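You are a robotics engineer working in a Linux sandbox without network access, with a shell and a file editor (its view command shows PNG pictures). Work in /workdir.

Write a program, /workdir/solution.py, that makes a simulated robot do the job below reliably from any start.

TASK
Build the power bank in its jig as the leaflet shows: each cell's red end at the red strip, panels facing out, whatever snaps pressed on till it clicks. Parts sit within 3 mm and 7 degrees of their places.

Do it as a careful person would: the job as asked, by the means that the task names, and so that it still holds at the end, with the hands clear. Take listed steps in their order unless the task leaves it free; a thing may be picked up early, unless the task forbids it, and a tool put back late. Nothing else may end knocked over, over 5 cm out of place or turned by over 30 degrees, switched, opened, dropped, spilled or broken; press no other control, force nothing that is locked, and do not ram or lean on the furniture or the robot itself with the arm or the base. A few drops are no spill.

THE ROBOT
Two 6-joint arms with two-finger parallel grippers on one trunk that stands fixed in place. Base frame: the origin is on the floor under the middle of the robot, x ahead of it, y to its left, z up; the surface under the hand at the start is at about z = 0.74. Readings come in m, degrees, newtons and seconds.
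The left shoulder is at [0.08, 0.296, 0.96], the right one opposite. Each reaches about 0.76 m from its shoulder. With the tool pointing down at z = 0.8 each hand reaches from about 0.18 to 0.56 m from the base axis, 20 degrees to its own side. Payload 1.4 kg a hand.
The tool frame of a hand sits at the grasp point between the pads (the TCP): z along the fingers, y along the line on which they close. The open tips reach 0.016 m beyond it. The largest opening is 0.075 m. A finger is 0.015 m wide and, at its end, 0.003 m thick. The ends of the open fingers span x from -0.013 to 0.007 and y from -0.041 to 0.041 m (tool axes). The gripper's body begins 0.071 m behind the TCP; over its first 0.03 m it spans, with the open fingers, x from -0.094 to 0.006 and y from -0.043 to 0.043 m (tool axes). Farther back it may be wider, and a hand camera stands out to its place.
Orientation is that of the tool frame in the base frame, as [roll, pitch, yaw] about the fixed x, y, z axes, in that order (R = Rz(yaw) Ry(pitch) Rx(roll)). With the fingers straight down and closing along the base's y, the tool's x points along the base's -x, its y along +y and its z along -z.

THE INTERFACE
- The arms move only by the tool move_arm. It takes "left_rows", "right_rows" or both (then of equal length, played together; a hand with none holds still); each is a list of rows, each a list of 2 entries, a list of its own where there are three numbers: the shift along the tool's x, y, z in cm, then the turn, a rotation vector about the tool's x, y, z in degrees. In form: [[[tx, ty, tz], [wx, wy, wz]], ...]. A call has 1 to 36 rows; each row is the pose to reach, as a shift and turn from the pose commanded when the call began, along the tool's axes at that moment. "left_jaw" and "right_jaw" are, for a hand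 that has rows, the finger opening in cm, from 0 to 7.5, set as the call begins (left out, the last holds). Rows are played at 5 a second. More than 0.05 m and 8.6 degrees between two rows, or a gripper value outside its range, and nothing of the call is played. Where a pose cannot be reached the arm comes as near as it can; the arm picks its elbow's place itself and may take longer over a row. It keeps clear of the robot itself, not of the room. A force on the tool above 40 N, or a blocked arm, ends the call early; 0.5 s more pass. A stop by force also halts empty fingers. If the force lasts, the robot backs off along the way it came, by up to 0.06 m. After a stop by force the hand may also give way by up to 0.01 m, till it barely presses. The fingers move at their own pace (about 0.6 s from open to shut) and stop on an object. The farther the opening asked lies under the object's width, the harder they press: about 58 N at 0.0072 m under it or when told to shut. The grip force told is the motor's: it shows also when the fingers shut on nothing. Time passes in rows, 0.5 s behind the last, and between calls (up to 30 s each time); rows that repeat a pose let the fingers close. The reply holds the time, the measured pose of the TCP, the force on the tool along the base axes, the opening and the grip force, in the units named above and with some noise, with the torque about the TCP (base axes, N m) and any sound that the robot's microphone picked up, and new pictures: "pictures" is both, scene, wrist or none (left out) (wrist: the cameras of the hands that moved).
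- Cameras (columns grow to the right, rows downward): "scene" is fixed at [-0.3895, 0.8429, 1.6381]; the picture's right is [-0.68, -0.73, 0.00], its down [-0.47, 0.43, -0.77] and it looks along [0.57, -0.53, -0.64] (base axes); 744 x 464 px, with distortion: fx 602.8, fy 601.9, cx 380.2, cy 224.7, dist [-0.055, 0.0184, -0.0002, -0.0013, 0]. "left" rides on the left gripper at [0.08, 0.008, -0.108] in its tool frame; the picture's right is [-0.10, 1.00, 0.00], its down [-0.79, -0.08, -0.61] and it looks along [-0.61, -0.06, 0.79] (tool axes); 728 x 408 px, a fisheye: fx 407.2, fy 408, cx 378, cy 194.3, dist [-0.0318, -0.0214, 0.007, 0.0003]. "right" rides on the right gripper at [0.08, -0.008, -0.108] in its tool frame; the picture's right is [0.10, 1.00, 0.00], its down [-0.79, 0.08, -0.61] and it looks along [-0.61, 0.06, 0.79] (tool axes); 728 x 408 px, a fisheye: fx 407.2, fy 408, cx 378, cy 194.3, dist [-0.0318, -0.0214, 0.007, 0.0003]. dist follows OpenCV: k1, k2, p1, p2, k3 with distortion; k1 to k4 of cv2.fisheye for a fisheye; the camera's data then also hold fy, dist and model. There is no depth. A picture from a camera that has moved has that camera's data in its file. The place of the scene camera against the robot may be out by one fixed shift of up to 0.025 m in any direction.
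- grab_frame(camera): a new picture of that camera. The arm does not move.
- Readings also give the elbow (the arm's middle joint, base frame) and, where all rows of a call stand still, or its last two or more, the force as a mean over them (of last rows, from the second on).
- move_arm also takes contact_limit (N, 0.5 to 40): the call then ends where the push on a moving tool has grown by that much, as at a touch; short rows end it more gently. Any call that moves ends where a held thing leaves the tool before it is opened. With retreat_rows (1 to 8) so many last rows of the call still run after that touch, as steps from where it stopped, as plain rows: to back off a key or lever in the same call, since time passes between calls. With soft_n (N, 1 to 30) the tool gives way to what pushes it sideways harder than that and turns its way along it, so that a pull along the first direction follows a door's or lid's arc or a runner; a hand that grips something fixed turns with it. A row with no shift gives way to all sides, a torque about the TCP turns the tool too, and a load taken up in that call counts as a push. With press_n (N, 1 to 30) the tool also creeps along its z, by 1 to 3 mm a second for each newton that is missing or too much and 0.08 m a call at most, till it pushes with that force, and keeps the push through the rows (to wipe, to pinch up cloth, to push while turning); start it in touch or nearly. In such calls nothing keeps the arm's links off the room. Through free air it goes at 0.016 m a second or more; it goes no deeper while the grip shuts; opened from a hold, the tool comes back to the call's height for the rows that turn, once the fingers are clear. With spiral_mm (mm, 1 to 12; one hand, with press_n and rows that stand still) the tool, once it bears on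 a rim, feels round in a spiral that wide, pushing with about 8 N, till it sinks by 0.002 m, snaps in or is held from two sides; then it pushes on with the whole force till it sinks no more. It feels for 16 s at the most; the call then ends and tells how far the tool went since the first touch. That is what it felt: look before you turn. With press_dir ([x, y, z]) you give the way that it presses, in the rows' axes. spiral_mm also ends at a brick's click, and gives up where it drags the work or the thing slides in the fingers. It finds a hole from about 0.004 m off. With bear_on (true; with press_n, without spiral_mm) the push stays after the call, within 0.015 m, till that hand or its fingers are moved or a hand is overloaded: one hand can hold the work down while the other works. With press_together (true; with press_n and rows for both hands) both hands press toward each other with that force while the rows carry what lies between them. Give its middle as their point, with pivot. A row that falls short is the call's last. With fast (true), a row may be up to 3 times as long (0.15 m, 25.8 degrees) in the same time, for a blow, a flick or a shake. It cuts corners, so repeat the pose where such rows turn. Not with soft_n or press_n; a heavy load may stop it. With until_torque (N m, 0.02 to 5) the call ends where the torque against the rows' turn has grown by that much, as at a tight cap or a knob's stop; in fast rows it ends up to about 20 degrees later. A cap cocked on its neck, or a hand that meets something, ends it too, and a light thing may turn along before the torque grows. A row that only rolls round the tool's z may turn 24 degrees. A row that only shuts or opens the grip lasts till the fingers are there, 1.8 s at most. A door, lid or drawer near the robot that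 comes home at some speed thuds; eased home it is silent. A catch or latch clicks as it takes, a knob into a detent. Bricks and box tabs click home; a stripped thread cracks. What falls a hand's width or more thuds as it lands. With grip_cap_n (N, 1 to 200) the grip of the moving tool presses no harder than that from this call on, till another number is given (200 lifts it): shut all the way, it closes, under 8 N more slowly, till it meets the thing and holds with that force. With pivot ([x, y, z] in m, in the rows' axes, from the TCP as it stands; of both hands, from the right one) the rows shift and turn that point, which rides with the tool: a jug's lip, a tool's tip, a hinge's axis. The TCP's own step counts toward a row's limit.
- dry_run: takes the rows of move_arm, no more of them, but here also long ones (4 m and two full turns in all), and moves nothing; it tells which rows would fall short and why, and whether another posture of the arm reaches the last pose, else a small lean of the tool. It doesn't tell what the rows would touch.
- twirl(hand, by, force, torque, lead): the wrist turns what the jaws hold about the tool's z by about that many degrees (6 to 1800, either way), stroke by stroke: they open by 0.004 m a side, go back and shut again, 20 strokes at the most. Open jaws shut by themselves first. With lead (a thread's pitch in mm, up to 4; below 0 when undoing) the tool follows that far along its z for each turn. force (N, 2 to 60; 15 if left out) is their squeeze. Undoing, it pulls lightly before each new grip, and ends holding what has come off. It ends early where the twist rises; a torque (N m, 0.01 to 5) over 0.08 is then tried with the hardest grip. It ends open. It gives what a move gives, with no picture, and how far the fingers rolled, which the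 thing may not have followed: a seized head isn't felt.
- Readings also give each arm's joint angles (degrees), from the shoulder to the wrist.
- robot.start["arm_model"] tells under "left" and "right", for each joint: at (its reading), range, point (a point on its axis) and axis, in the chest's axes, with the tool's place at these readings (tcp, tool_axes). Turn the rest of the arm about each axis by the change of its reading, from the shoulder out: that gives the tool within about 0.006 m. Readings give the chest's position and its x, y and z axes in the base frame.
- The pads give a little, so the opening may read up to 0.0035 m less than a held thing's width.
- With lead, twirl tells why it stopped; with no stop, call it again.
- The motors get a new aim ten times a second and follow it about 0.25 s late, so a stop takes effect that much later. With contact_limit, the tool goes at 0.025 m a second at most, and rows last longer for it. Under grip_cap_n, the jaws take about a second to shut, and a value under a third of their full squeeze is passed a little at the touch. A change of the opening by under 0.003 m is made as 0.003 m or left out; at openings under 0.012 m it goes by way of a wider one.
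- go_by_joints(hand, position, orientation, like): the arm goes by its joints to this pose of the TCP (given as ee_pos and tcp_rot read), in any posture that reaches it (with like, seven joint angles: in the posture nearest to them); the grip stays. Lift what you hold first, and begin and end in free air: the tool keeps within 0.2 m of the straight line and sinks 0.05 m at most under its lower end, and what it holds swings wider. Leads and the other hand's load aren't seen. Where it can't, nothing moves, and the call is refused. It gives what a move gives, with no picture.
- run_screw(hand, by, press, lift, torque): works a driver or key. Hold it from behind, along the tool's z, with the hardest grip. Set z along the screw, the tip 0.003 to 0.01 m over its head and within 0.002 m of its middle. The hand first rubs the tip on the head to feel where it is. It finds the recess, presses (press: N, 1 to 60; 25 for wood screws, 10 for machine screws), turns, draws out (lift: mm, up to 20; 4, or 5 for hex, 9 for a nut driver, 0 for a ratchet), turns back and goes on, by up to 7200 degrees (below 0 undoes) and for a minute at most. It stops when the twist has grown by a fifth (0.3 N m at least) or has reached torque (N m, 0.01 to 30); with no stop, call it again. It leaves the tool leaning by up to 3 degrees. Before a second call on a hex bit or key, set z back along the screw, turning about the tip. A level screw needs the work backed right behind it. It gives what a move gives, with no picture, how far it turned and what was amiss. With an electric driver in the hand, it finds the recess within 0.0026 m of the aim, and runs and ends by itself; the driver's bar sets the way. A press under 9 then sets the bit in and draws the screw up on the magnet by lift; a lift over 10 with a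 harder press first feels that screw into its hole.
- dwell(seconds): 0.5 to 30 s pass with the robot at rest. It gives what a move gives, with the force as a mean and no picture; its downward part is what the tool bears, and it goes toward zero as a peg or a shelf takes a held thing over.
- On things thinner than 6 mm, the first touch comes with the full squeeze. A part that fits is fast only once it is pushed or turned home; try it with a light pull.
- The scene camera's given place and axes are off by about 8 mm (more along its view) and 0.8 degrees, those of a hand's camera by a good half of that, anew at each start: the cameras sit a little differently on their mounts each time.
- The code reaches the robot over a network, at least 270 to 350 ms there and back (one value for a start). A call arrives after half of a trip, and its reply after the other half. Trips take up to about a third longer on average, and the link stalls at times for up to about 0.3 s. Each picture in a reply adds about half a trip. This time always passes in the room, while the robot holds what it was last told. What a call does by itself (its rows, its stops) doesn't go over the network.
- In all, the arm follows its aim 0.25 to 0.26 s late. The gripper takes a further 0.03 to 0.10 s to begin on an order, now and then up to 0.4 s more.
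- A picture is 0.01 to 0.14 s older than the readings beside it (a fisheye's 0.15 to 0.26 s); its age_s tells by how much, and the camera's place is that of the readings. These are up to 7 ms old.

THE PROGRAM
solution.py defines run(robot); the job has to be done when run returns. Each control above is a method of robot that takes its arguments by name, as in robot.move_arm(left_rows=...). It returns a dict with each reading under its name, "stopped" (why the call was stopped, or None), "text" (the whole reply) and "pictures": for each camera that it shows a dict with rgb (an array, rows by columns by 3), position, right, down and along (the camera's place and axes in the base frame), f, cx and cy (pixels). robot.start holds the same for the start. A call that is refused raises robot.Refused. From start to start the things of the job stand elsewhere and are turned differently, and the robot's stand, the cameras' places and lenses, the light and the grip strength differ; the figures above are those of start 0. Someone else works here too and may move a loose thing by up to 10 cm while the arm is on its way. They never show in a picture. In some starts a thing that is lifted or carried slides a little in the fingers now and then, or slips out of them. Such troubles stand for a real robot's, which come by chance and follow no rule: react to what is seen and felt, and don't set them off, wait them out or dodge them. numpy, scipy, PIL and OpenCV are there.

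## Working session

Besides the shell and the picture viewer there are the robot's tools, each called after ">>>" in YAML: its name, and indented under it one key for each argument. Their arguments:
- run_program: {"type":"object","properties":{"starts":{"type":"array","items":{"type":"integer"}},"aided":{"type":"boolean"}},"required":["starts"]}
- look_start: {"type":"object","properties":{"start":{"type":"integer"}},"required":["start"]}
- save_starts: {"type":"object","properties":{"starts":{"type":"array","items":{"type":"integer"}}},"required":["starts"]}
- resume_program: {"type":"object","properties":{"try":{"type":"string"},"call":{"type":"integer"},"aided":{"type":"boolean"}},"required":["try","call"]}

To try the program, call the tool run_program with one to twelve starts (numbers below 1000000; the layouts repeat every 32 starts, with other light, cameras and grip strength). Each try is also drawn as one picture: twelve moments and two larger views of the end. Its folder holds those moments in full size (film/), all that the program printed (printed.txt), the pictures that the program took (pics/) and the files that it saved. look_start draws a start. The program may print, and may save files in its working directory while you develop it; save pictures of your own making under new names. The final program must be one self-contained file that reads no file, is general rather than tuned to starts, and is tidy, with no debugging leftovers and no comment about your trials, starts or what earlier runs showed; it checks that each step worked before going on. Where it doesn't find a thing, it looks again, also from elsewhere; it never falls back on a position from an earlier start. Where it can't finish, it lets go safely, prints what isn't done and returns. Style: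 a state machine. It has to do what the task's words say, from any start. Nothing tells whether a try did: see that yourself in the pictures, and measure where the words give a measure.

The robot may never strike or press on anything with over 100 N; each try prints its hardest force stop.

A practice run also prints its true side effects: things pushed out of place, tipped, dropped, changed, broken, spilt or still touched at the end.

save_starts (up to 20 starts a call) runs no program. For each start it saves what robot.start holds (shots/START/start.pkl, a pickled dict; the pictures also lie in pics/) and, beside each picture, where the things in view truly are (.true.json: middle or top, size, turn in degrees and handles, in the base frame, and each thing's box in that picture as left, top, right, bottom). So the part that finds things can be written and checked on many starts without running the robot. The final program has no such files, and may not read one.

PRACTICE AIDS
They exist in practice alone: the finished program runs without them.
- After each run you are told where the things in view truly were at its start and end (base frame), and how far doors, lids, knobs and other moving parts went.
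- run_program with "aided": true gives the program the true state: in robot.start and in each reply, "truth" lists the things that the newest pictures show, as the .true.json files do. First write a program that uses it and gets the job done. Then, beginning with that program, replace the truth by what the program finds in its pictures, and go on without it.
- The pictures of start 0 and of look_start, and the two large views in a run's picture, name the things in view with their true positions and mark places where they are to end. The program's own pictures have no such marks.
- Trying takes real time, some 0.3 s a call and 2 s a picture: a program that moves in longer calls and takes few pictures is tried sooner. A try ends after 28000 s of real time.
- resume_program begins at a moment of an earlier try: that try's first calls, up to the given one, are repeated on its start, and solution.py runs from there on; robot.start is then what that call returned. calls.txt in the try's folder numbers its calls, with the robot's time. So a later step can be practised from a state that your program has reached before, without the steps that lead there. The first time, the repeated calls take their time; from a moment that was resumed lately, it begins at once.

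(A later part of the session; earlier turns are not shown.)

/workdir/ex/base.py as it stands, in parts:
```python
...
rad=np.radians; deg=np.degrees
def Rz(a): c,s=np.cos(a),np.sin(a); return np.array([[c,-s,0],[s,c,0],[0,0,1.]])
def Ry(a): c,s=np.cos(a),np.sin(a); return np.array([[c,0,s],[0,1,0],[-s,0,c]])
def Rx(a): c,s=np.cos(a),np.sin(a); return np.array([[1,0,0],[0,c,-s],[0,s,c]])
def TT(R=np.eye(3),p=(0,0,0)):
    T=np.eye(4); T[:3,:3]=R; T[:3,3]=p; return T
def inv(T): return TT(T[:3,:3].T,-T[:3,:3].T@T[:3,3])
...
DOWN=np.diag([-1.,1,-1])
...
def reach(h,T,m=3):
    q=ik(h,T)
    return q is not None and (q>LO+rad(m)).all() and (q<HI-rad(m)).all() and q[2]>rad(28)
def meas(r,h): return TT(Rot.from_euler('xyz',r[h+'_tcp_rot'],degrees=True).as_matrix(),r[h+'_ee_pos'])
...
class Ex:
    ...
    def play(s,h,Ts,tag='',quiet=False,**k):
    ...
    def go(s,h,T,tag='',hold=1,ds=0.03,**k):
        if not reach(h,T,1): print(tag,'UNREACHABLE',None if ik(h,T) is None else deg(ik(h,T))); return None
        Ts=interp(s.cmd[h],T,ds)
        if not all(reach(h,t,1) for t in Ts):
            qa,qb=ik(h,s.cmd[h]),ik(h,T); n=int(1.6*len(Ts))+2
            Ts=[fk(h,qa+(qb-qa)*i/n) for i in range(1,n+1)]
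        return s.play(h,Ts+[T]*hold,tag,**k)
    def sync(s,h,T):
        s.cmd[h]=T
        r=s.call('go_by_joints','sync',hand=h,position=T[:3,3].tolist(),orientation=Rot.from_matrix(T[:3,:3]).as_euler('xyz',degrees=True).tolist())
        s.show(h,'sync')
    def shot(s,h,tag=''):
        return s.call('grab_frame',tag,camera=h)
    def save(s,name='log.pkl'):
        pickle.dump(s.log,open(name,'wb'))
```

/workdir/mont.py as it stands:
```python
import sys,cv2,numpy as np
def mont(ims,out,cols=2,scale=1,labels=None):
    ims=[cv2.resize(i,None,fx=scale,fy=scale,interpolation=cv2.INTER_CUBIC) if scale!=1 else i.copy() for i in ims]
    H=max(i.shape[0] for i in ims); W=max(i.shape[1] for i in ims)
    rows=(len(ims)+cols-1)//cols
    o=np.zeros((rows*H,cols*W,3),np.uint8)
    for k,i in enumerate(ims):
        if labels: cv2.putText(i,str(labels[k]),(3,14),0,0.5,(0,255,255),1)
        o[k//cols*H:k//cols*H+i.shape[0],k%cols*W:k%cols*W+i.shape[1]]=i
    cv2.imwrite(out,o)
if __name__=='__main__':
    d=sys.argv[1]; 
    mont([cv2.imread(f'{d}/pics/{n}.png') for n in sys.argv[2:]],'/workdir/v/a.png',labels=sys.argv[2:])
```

```bash
cd /workdir; cat > vis0.py <<'E'
import sys; sys.path.insert(0,'/workdir/ex')
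from base import *
from mont import mont
def camT(p): 
    R=np.stack([p['right'],p['down'],p['along']],1); u,_,v=np.linalg.svd(R); return TT(u@v,p['position'])
def proj(p,Pc):
    Pc=np.asarray(Pc,float); k=p['dist']
    if p['model']=='fisheye':
        r=np.hypot(Pc[...,0],Pc[...,1]); th=np.arctan2(r,Pc[...,2]); t2=th*th
        s=th*(1+t2*(k[0]+t2*(k[1]+t2*(k[2]+t2*k[3]))))/np.maximum(r,1e-12)
        return np.stack([p['f']*s*Pc[...,0]+p['cx'],p['fy']*s*Pc[...,1]+p['cy']],-1)
    x=Pc[...,0]/Pc[...,2]; y=Pc[...,1]/Pc[...,2]; r2=x*x+y*y; g=1+r2*(k[0]+r2*(k[1]+r2*k[4]))
    return np.stack([p['f']*(x*g+2*k[2]*x*y+k[3]*(r2+2*x*x))+p['cx'],p['fy']*(y*g+k[2]*(r2+2*y*y)+2*k[3]*x*y)+p['cy']],-1)
def ray(p,uv):
    uv=np.asarray(uv,float); k=p['dist']
    x=(uv[...,0]-p['cx'])/p['f']; y=(uv[...,1]-p['cy'])/p['fy']; d=np.hypot(x,y); th=d.copy()
    for i in range(8):
        t2=th*th; th=d/(1+t2*(k[0]+t2*(k[1]+t2*(k[2]+t2*k[3]))))
    s=np.sin(th)/np.maximum(d,1e-12)
    return np.stack([x*s,y*s,np.cos(th)],-1)
def ap(T,P): return np.asarray(P)@T[:3,:3].T+T[:3,3]
def ortho(p,Tco,xr,yr,z,res):
    # Tco: object in camera; picture x right = object x, up = object y
    X,Y=np.meshgrid(np.arange(xr[0],xr[1],res),np.arange(yr[1],yr[0],-res))
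    uv=proj(p,ap(Tco,np.stack([X,Y,X*0+z],-1))).astype(np.float32)
    return cv2.remap(p['rgb'][...,::-1],uv[...,0],uv[...,1],cv2.INTER_CUBIC)
def pics(run):
    L=pickle.load(open(f'/workdir/runs/{run}/log.pkl','rb')); o=[]
    last=None
    for r in L:
        if 'left_ee_pos' in r: last=r
        for c,p in (r.get('pictures') or {}).items():
            p['cam']=c; p['tag']=r.get('tag','start'); p['r']=last; p['truth']=r.get('truth'); o.append(p)
    return o
E
python3 -c "
from vis0 import *
ims=[];lab=[]
for s in range(32):
    d=pickle.load(open(f'shots/{s}/start.pkl','rb'))
    p=d['pictures']['scene']
    im=ortho(p,inv(camT(p))@TT(Rz(-np.pi/2)),(-0.35,0.25),(0.3,0.9),0.745,0.0025)
    for x in (0.4,0.5,0.6,0.7): cv2.line(im,(0,int((0.9-x)/0.0025)),(10,int((0.9-x)/0.0025)),(255,255,255),1)
    cv2.line(im,(140,230),(140,240),(255,255,255),1)
    ims.append(im);lab.append(s)
mont(ims,'v/a.png',8,1,lab)
"
```

```text
(no output)
```

View /workdir/v/a.png

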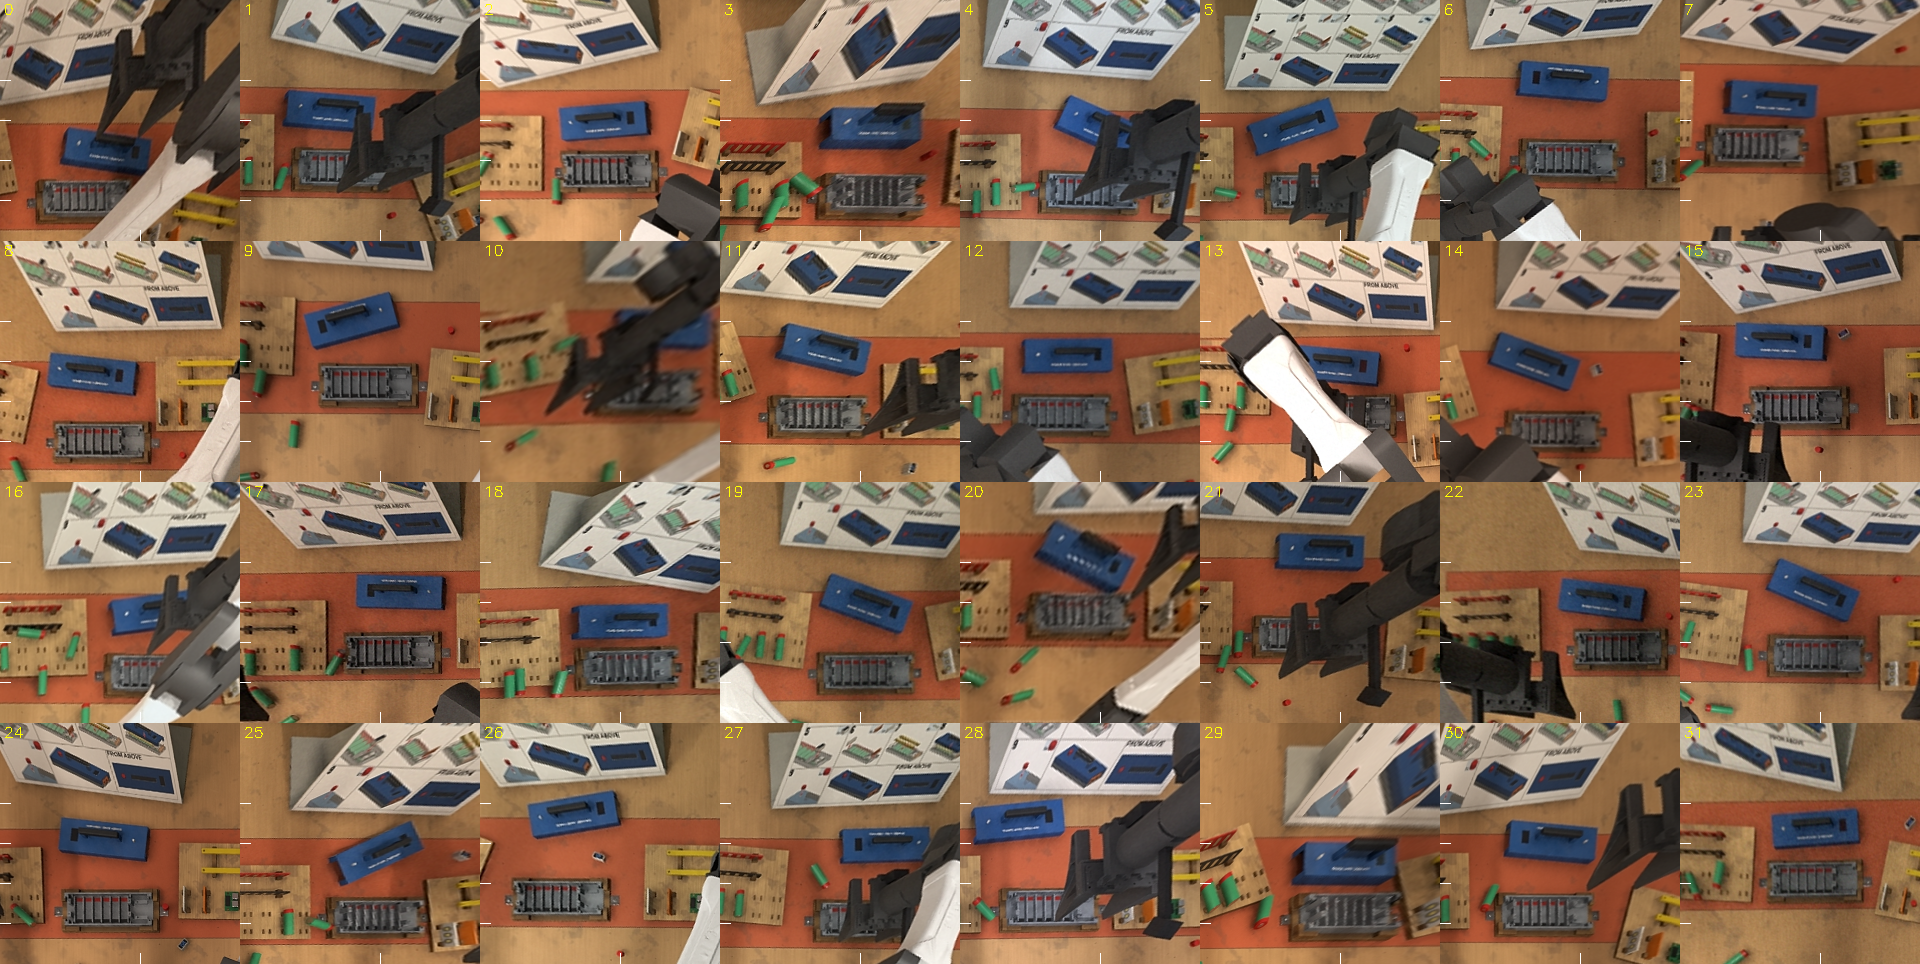

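```bash
cd /workdir; cat >> ex/base.py <<'E'
def tool(yaw,pitch=0,roll=0):
    return Rz(rad(yaw))@Ry(rad(-pitch))@Rx(rad(roll))@DOWN
def lookat(target,yaw,pitch,h,roll=0,off=0.0):
    """TCP at height h; the target is seen just past the fingertips, off = extra turn of the ray"""
    R=tool(yaw,pitch,roll); c=R@[0.08,0,-0.108]; d=R@[-np.sin(rad(28-off)),0,np.cos(rad(28-off))]
    t=(target[2]-(h+c[2]))/d[2]
    return TT(R,np.array(target)-d*t-c)
E
cat > ex/e3.py <<'E'
def run(robot):
    e=Ex(robot)
    e.sync('right',TT(DOWN,[0.25,-0.38,0.96]))
    e.sync('left',TT(DOWN,[0.3,0.2,0.95]))
    c=np.array([0.40,0.10,0.755])
    n=0
    for dy in (0.085,0.0,-0.085):
        V=[(0,0,0.81),(0,-18,0.81),(0,20,0.81),(-60,0,0.81),(-90,0,0.81),(-90,-25,0.81),(-130,0,0.81),(-40,-20,0.81),(0,-10,0.86),(45,-10,0.81),(80,0,0.81),(80,-25,0.81)]
        for yaw,pitch,h in V:
            T=lookat(c+[0,dy,0],yaw,pitch,h)
            if reach('left',T):
                e.go('left',T,f'h {dy} {yaw} {pitch} {h}',hold=4,pictures='wrist',quiet=True); n+=1
        e.go('left',TT(DOWN,[0.4,0.1,0.88]),quiet=True)
    print(n)
    T=TT(tool(0,0),[0.30,0.1,0.84])
    e.go('left',T,quiet=True)
    for w in (7.5,6,4.5,3,1.8,0.8,0):
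        e.play('left',[T]*6,f'jaw {w}',left_jaw=w,pictures='wrist',quiet=True)
    # view of each gripper by the other camera
    e.play('left',[T]*6,left_jaw=7.5,quiet=True)
    e.go('left',TT(tool(0,0),[0.36,0.06,0.90]),quiet=True)
    e.go('right',TT(tool(90,40),[0.37,-0.06,0.88]),'gv',hold=4,pictures='wrist',quiet=True)
    for yaw in (-45,-90,-120,45,80):
        e.go('left',TT(tool(0,0),[0.36,0.12,0.90]),quiet=True)
        e.go('left',TT(tool(yaw,0),[0.36,0.12,0.90]),quiet=True,hold=3)
        e.shot('right',f'gv {yaw}')
    e.save()
E
cat ex/base.py ex/e3.py > solution.py
```

```text
(no output)
```

>>> run_program:
  starts: [8]
  aided: true

```text
start 8: the program ran to its end; ended at 165 s after 62 calls; force stops 0; side effects: none; picture: runs/006_start8/film.png
truly, at the start (base frame, m): black contact strip middle [0.558, 0.403, 0.757], turned -101.0 degrees; red contact strip middle [0.603, 0.394, 0.757], turned -101.0 degrees; white lamp panel middle [0.492, -0.066, 0.76], turned -89.0 degrees; orange port panel middle [0.493, -0.116, 0.76], turned -89.0 degrees; green circuit board middle [0.494, -0.181, 0.761], turned -89.0 degrees; green cell middle [0.56, 0.575, 0.753], turned 14.0 degrees; green cell middle [0.334, 0.42, 0.749], turned 42.0 degrees; green cell middle [0.466, 0.454, 0.76], turned -128.0 degrees; green cell middle [0.481, 0.394, 0.758], turned -101.0 degrees; green cell middle [0.222, 0.274, 0.749], turned 53.0 degrees; green cell middle [0.35, 0.298, 0.749], turned -67.0 degrees; charge display middle [0.436, -0.428, 0.747], turned -42.0 degrees; yellow cell bar middle [0.569, -0.185, 0.758], turned -89.0 degrees; yellow cell bar middle [0.617, -0.184, 0.758], turned -89.0 degrees; power bank lid middle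 [0.593, 0.112, 0.762], turned -96.0 degrees; red lamp button middle [0.39, -0.114, 0.745], turned 158.0 degrees
truly, at the end (base frame, m): black contact strip middle [0.558, 0.403, 0.757], turned -101.0 degrees; red contact strip middle [0.603, 0.394, 0.757], turned -101.0 degrees; white lamp panel middle [0.492, -0.066, 0.76], turned -89.0 degrees; orange port panel middle [0.493, -0.116, 0.76], turned -89.0 degrees; green circuit board middle [0.494, -0.181, 0.761], turned -89.0 degrees; green cell middle [0.56, 0.575, 0.753], turned 14.0 degrees; green cell middle [0.334, 0.42, 0.749], turned 42.0 degrees; green cell middle [0.466, 0.454, 0.76], turned -128.0 degrees; green cell middle [0.481, 0.394, 0.758], turned -101.0 degrees; green cell middle [0.222, 0.274, 0.749], turned 53.0 degrees; green cell middle [0.35, 0.298, 0.749], turned -67.0 degrees; charge display middle [0.436, -0.428, 0.747], turned -42.0 degrees; yellow cell bar middle [0.569, -0.185, 0.758], turned -89.0 degrees; yellow cell bar middle [0.617, -0.184, 0.758], turned -89.0 degrees; power bank lid middle [0.593, 0.112, 0.762], turned -96.0 degrees; red lamp button middle [0.39, -0.114, 0.745], turned 158.0 degrees
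sync r 1.1 [ 0.2518 -0.3817  0.96  ] dq [ 0.19 -0.38  0.36  0.14 -0.06  0.19] dp [-1.8  1.7  0. ] F [ 2.4  -2.6   1.9  -0.02  0.02  0.02] w 0.075  
sync l 2.8 [0.3005 0.1993 0.9504] dq [-0.1   0.17 -0.07  0.25 -0.41 -0.3 ] dp [-0.5  0.7 -0.4] F [-3.5   2.   -1.9  -0.05 -0.07 -0.06] w 0.075  
31
```

```bash
cd /workdir; python3 -c "
from vis0 import *
P=[p for p in pics('006_start8') if p['tag']!='start']
ims=[p['rgb'][::-1,::-1,::-1] for p in P]
mont(ims[:31],'v/a.png',5,0.5,[f'{i} '+p['tag'] for i,p in enumerate(P)])
mont([ims[i] for i in (31,35,37,39,40,41,42,43)],'v/b.png',3,0.75,[P[i]['tag'] for i in (31,35,37,39,40,41,42,43)])
"
```

```text
(no output)
```

View /workdir/v/a.png

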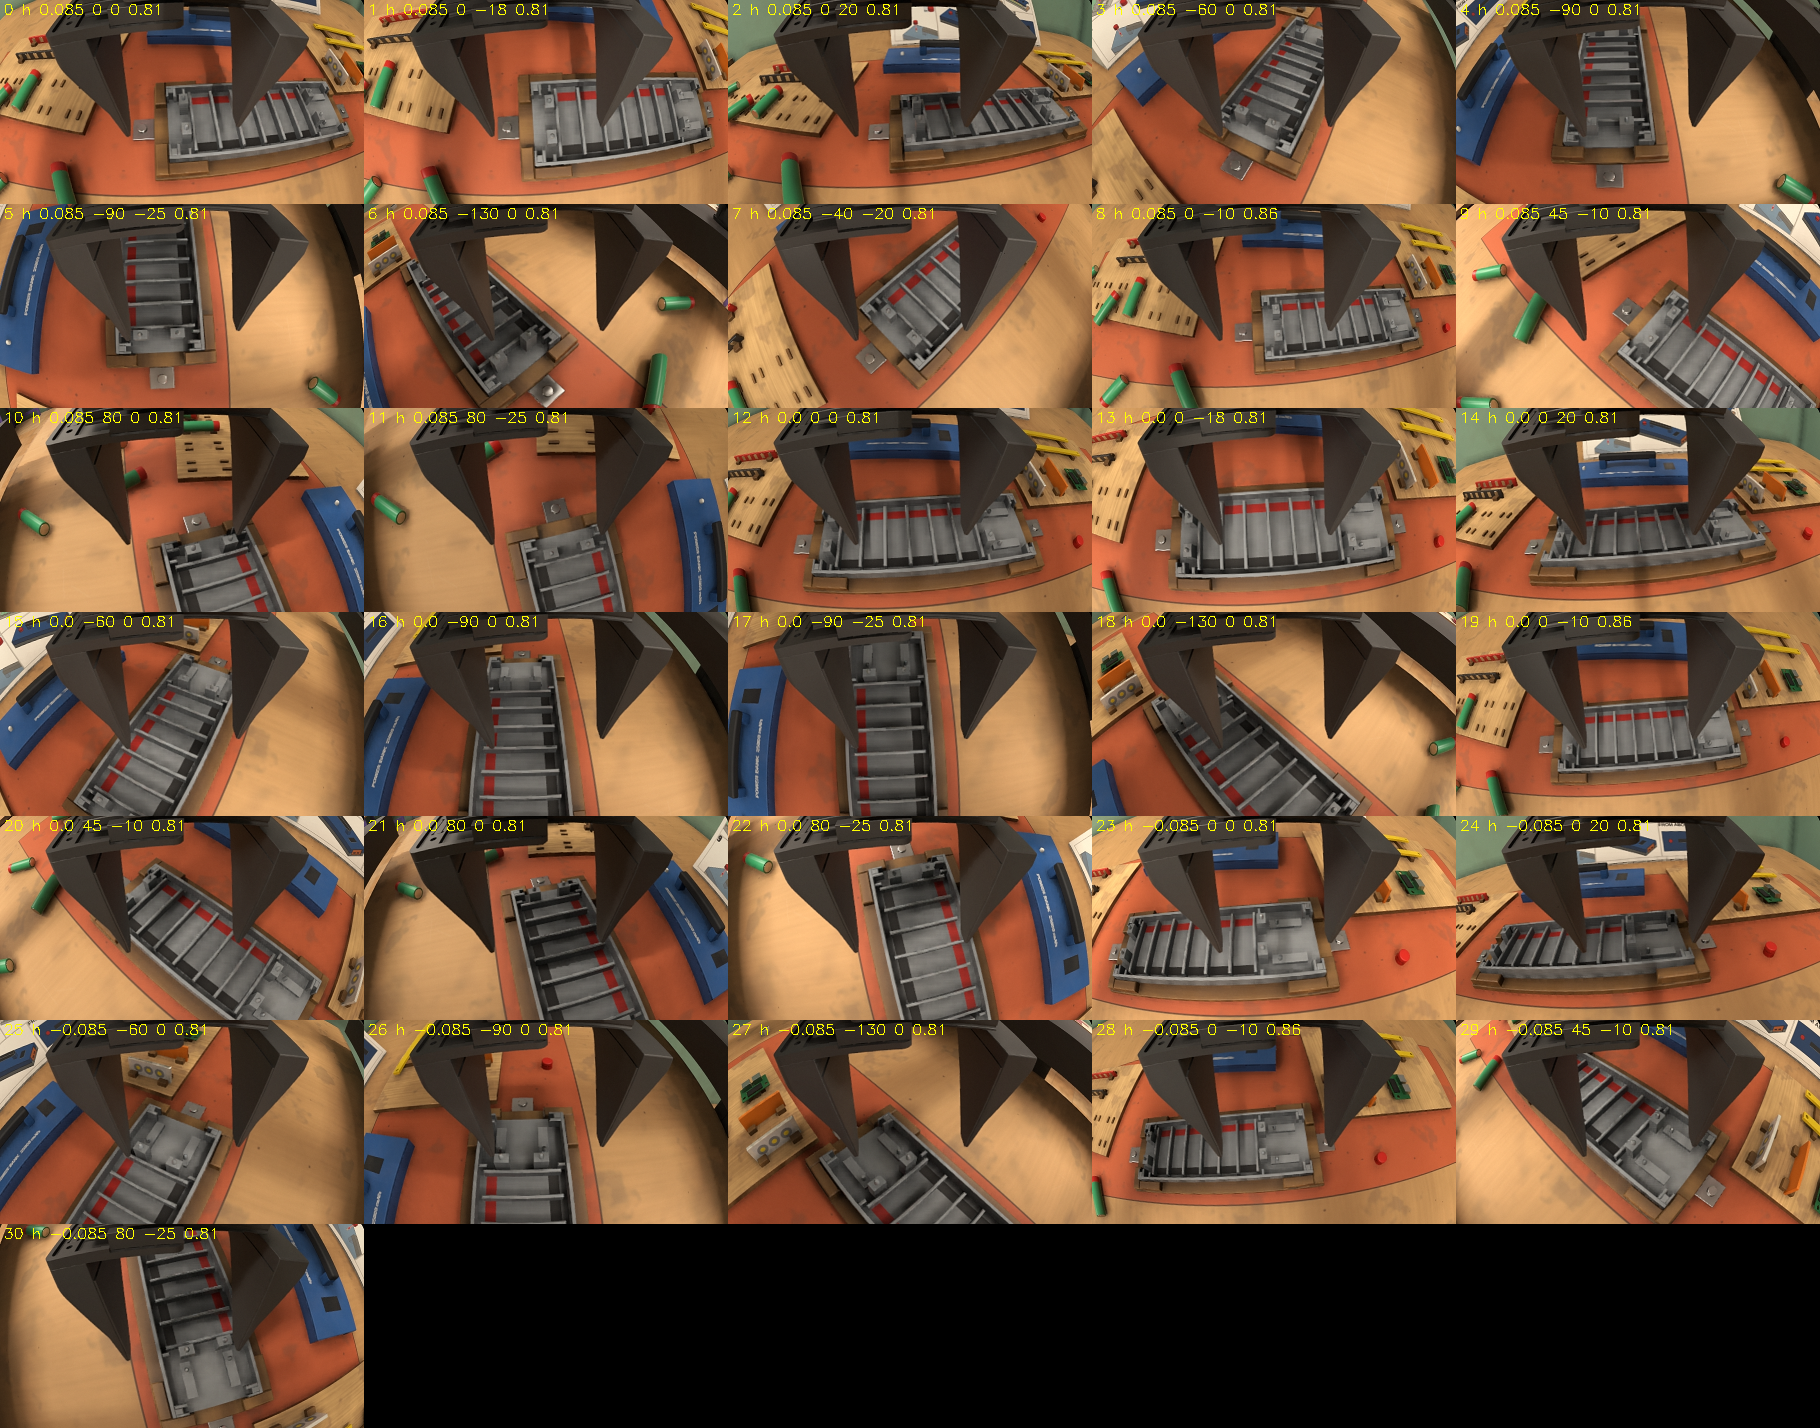

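View /workdir/v/b.png

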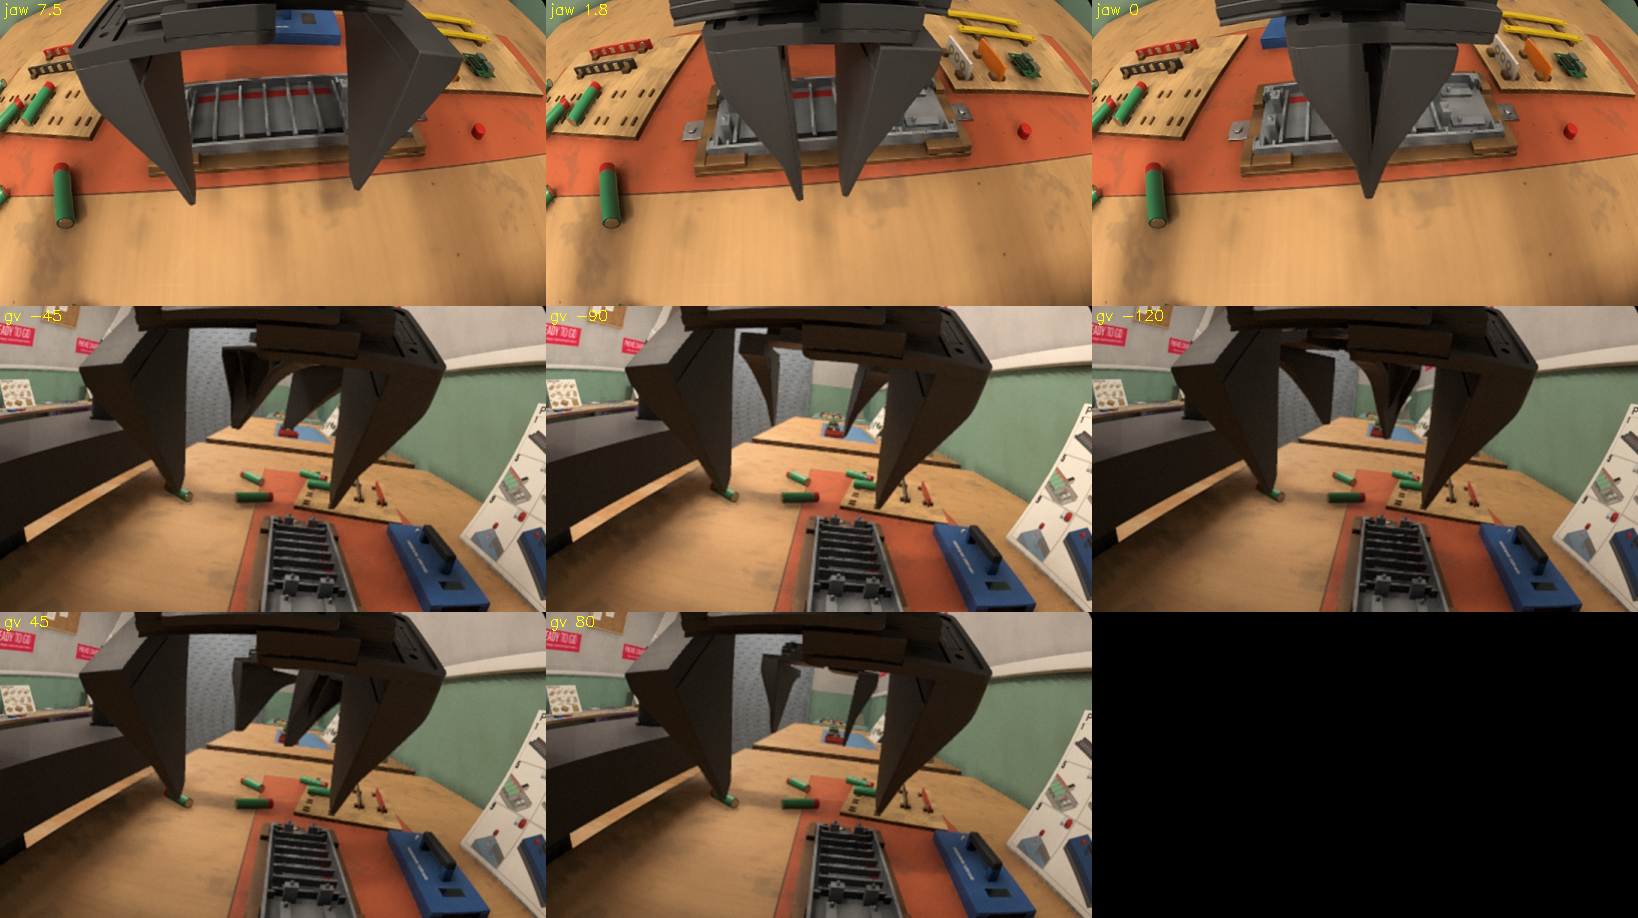

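```bash
cd /workdir; python3 -c "
from vis0 import *
P=[p for p in pics('006_start8') if p['tag']!='start']
ims=[p['rgb'][::-1,::-1,::-1] for p in P]
def cr(i,x,y,w=240,h=170): 
    a=ims[i][y:y+h,x:x+w].astype(np.float32); return np.clip((a-30)*1.5,0,255).astype(np.uint8)
mont([cr(4,190,190),cr(1,300,160),cr(10,300,210),cr(30,300,220),cr(26,200,170),cr(23,270,170)],'v/a.png',2,3.6)
"
```

```text
(no output)
```

View /workdir/v/a.png

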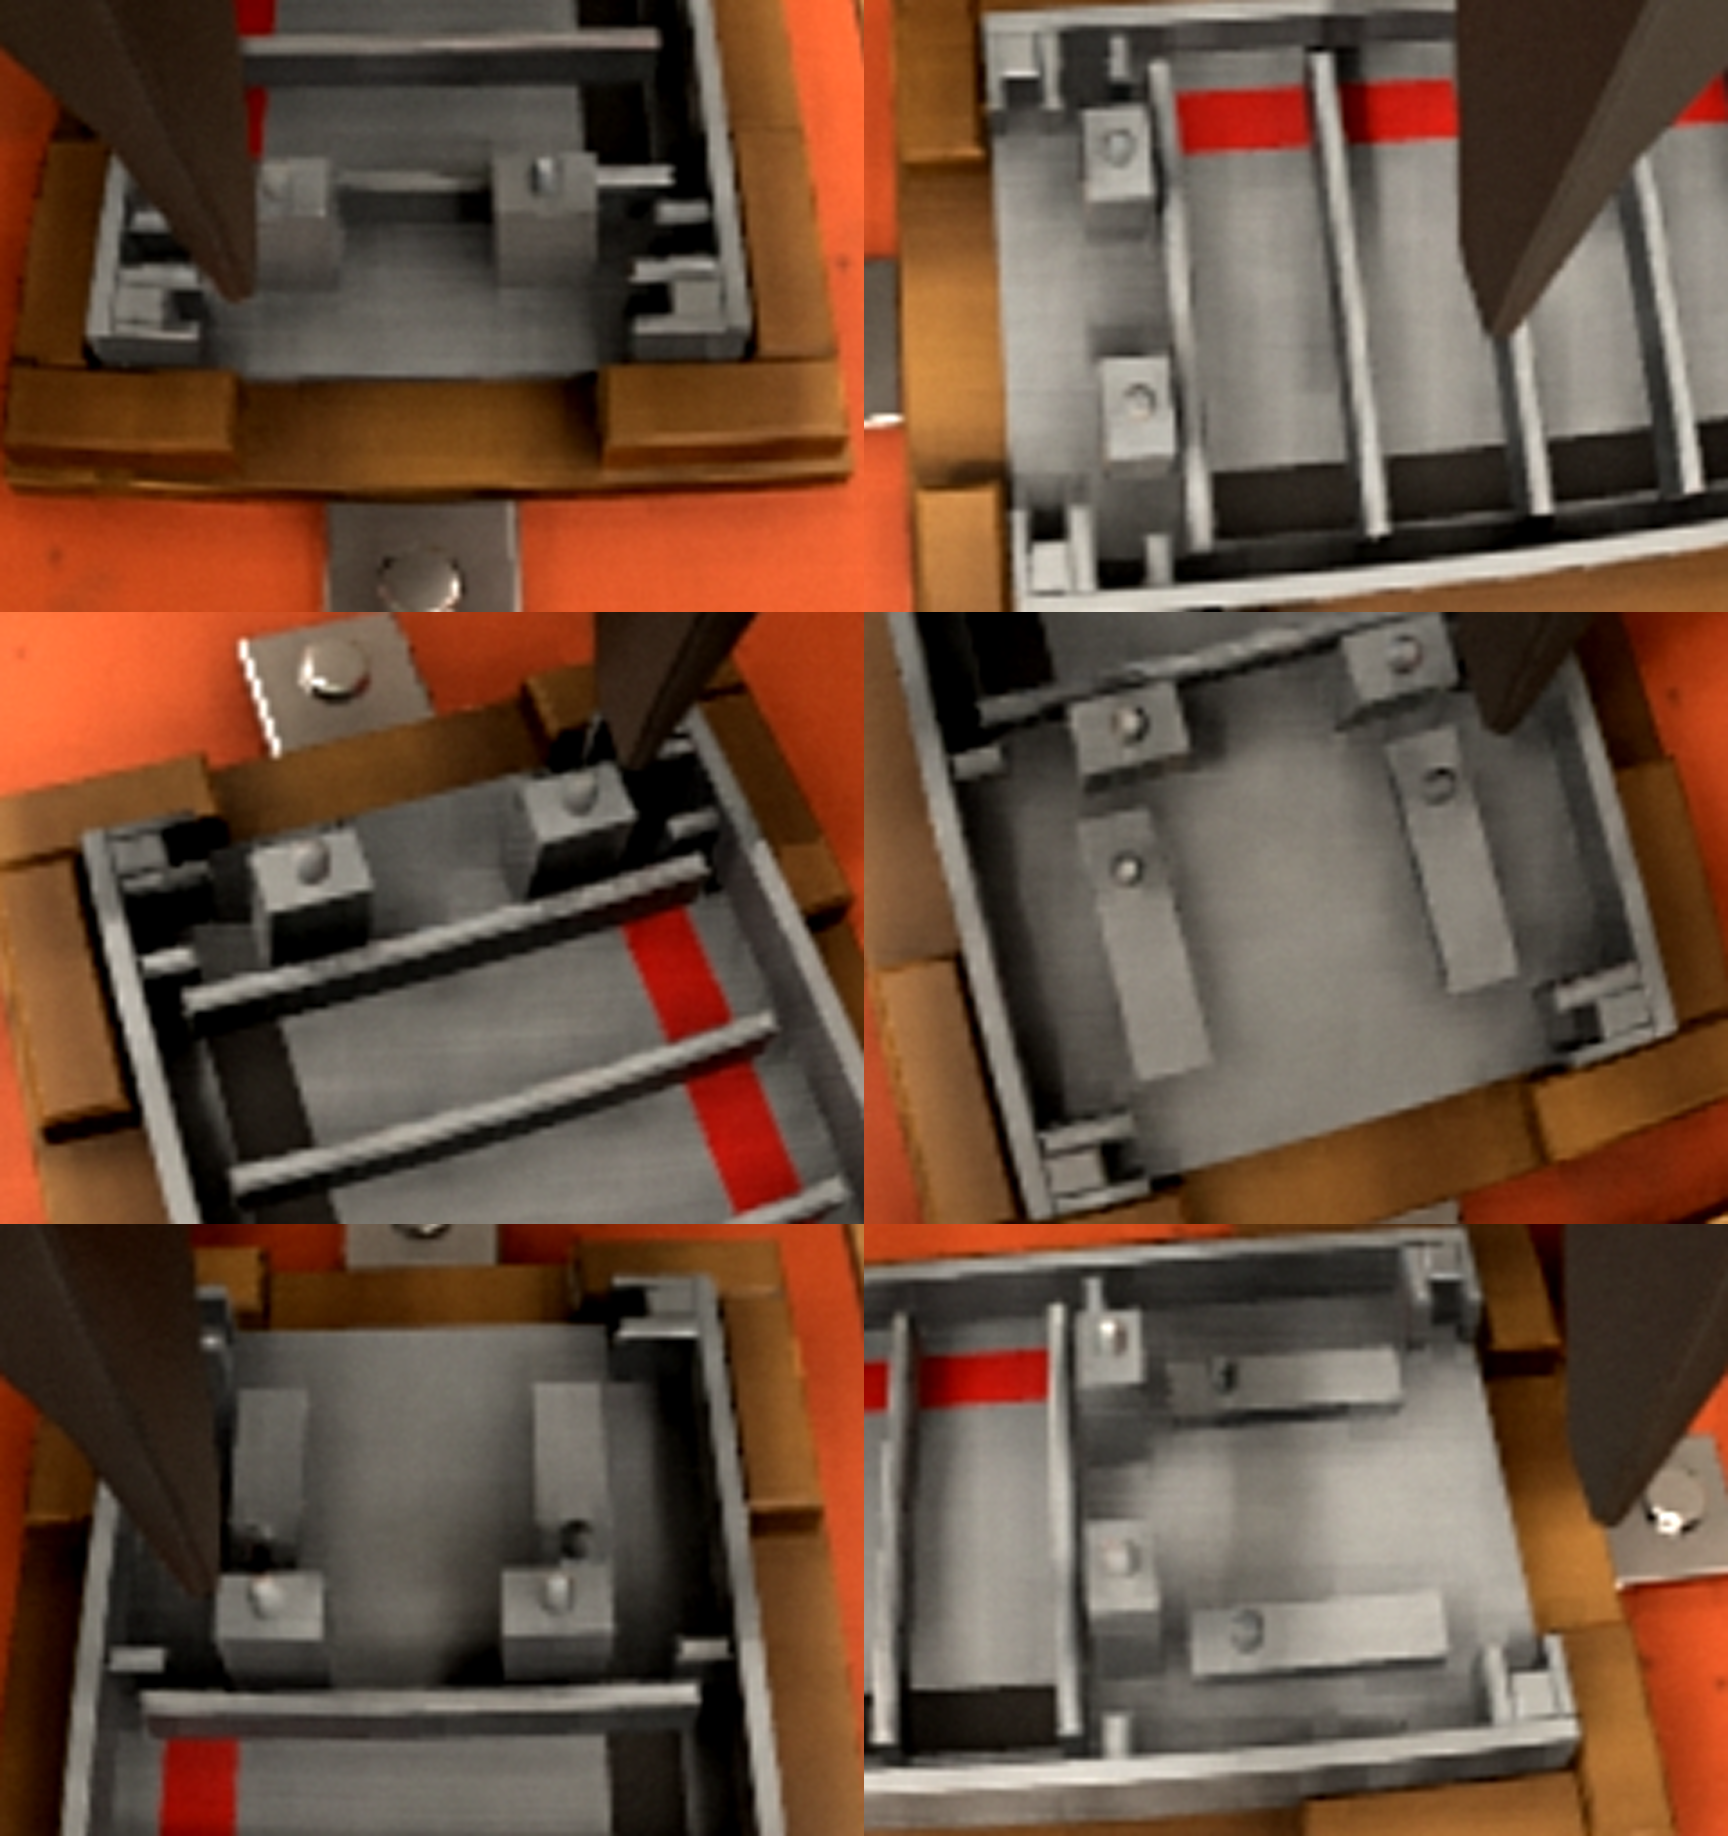

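```bash
cd /workdir; cat >> vis0.py <<'E'
def grid(im,xr,yr,res,step=0.01):
    im=im.copy()
    for x in np.arange(np.ceil(xr[0]/step)*step,xr[1],step):
        u=int(round((x-xr[0])/res)); cv2.line(im,(u,0),(u,8),(0,255,255),1); cv2.putText(im,f'{x*1e3:.0f}',(u-10,20),0,0.35,(0,255,255),1)
        for y in np.arange(np.ceil(yr[0]/step)*step,yr[1],step):
            v=int(round((yr[1]-y)/res)); cv2.circle(im,(u,v),1,(0,255,255),-1)
    for y in np.arange(np.ceil(yr[0]/step)*step,yr[1],step):
        v=int(round((yr[1]-y)/res)); cv2.putText(im,f'{y*1e3:.0f}',(0,v+4),0,0.35,(0,255,255),1)
    return im
E
python3 -c "
from vis0 import *
P=[p for p in pics('006_start8') if p['tag']!='start']
xr,yr=(-0.15,0.15),(-0.07,0.07)
ims=[grid(ortho(P[i],inv(camT(P[i]))@TT(Rz(-np.pi/2),[0.40,0.10,0.74]),xr,yr,0.02,0.00025),xr,yr,0.00025) for i in (13,17)]
mont(ims,'v/a.png',1)
"
```

```text
(no output)
```

View /workdir/v/a.png

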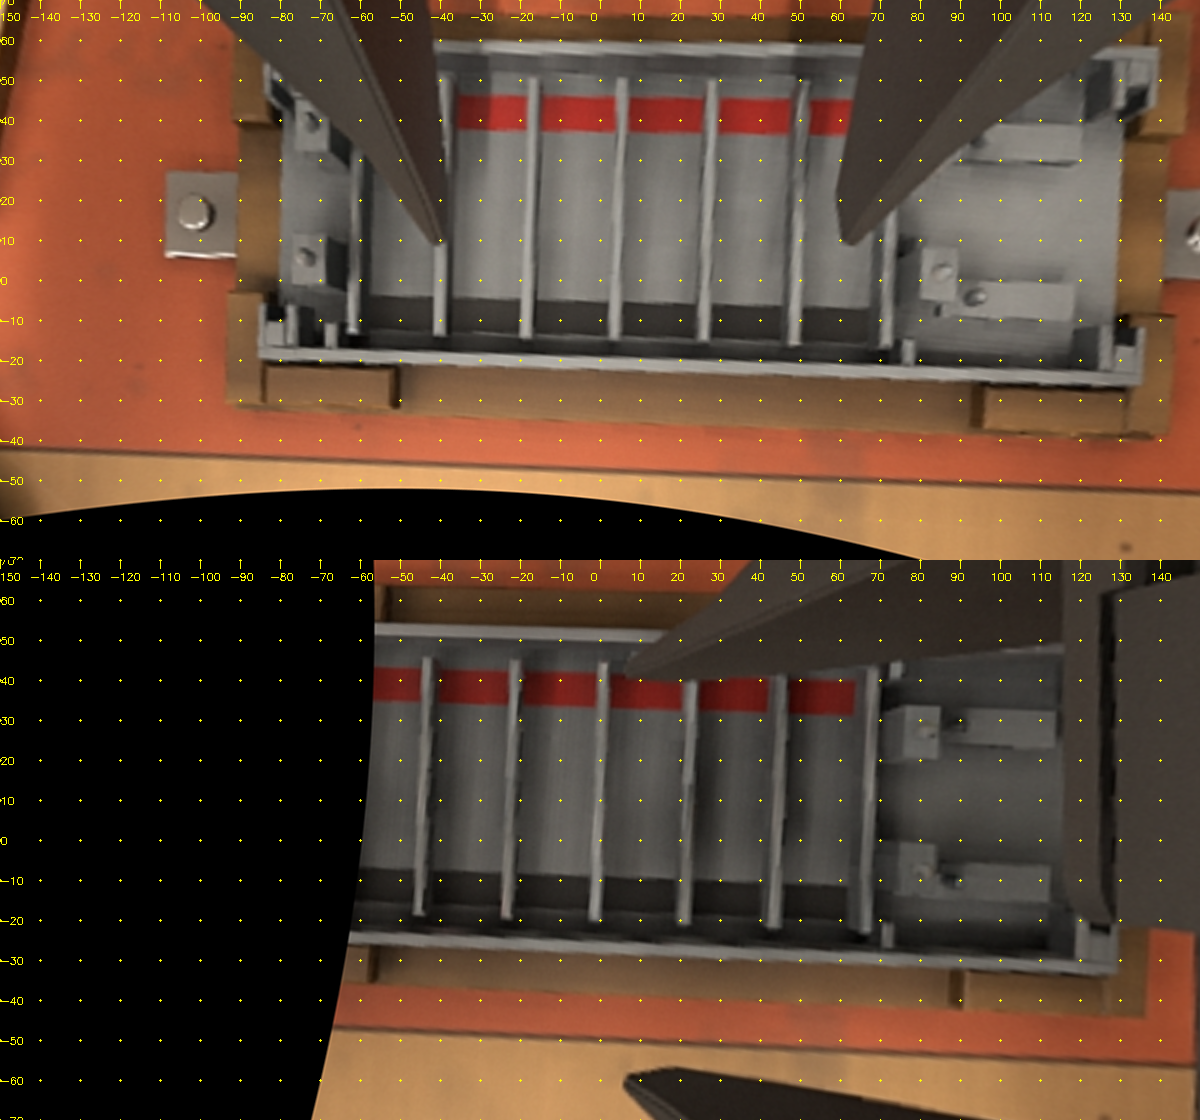

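```bash
cd /workdir; python3 -c "
from vis0 import *
P=[p for p in pics('006_start8') if p['tag']!='start']
def show(p,x0,x1,y0,y1,s):
    a=p['rgb'][y0:y1,x0:x1,::-1].astype(np.float32); a=np.clip(a*2.0,0,255).astype(np.uint8)
    a=cv2.resize(a,None,fx=s,fy=s,interpolation=cv2.INTER_CUBIC)
    for x in range((x0//20+1)*20,x1,20):
        cv2.putText(a,str(x),(int((x-x0+.5)*s)-10,10),0,0.33,(0,0,0),1)
        for y in range((y0//20+1)*20,y1,20): cv2.circle(a,(int((x-x0+.5)*s),int((y-y0+.5)*s)),1,(255,255,0),-1)
    for y in range((y0//20+1)*20,y1,20): cv2.putText(a,str(y),(0,int((y-y0+.5)*s)+3),0,0.33,(0,0,0),1)
    return a
mont([show(P[i],90,650,115,408,2.5) for i in (31,35)],'v/a.png',1)
for i in range(31,38): print(P[i]['r']['left_width'],end=' ')
for h in ('left','right'):
  for s in (0,5,9):
    d=pickle.load(open(f'shots/{s}/start.pkl','rb')); X=inv(meas(d,h))@camT(d['pictures'][h]); print(X[:3].ravel())
"
```

```text
0.075 0.06 0.045 0.03 0.018 0.008 0.0 [-0.0979 -0.7876 -0.6084  0.079   0.9952 -0.0768 -0.0606  0.0077  0.001  -0.6114  0.7913 -0.1087]
[-0.0986 -0.7859 -0.6105  0.0798  0.9951 -0.0775 -0.061   0.0066  0.0006 -0.6135  0.7897 -0.1082]
[-0.0957 -0.7872 -0.6093  0.0807  0.9954 -0.0756 -0.0587  0.0077  0.0001 -0.6121  0.7908 -0.1081]
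[ 0.0972 -0.7871 -0.6091  0.079   0.9953  0.0772  0.0591 -0.007   0.0005 -0.612   0.7909 -0.1085]
[ 0.0957 -0.7869 -0.6096  0.0788  0.9954  0.0769  0.0571 -0.0086  0.002  -0.6123  0.7907 -0.1086]
[ 0.0986 -0.7878 -0.608   0.0804  0.9951  0.0787  0.0594 -0.0086  0.0011 -0.6109  0.7917 -0.1084]
```

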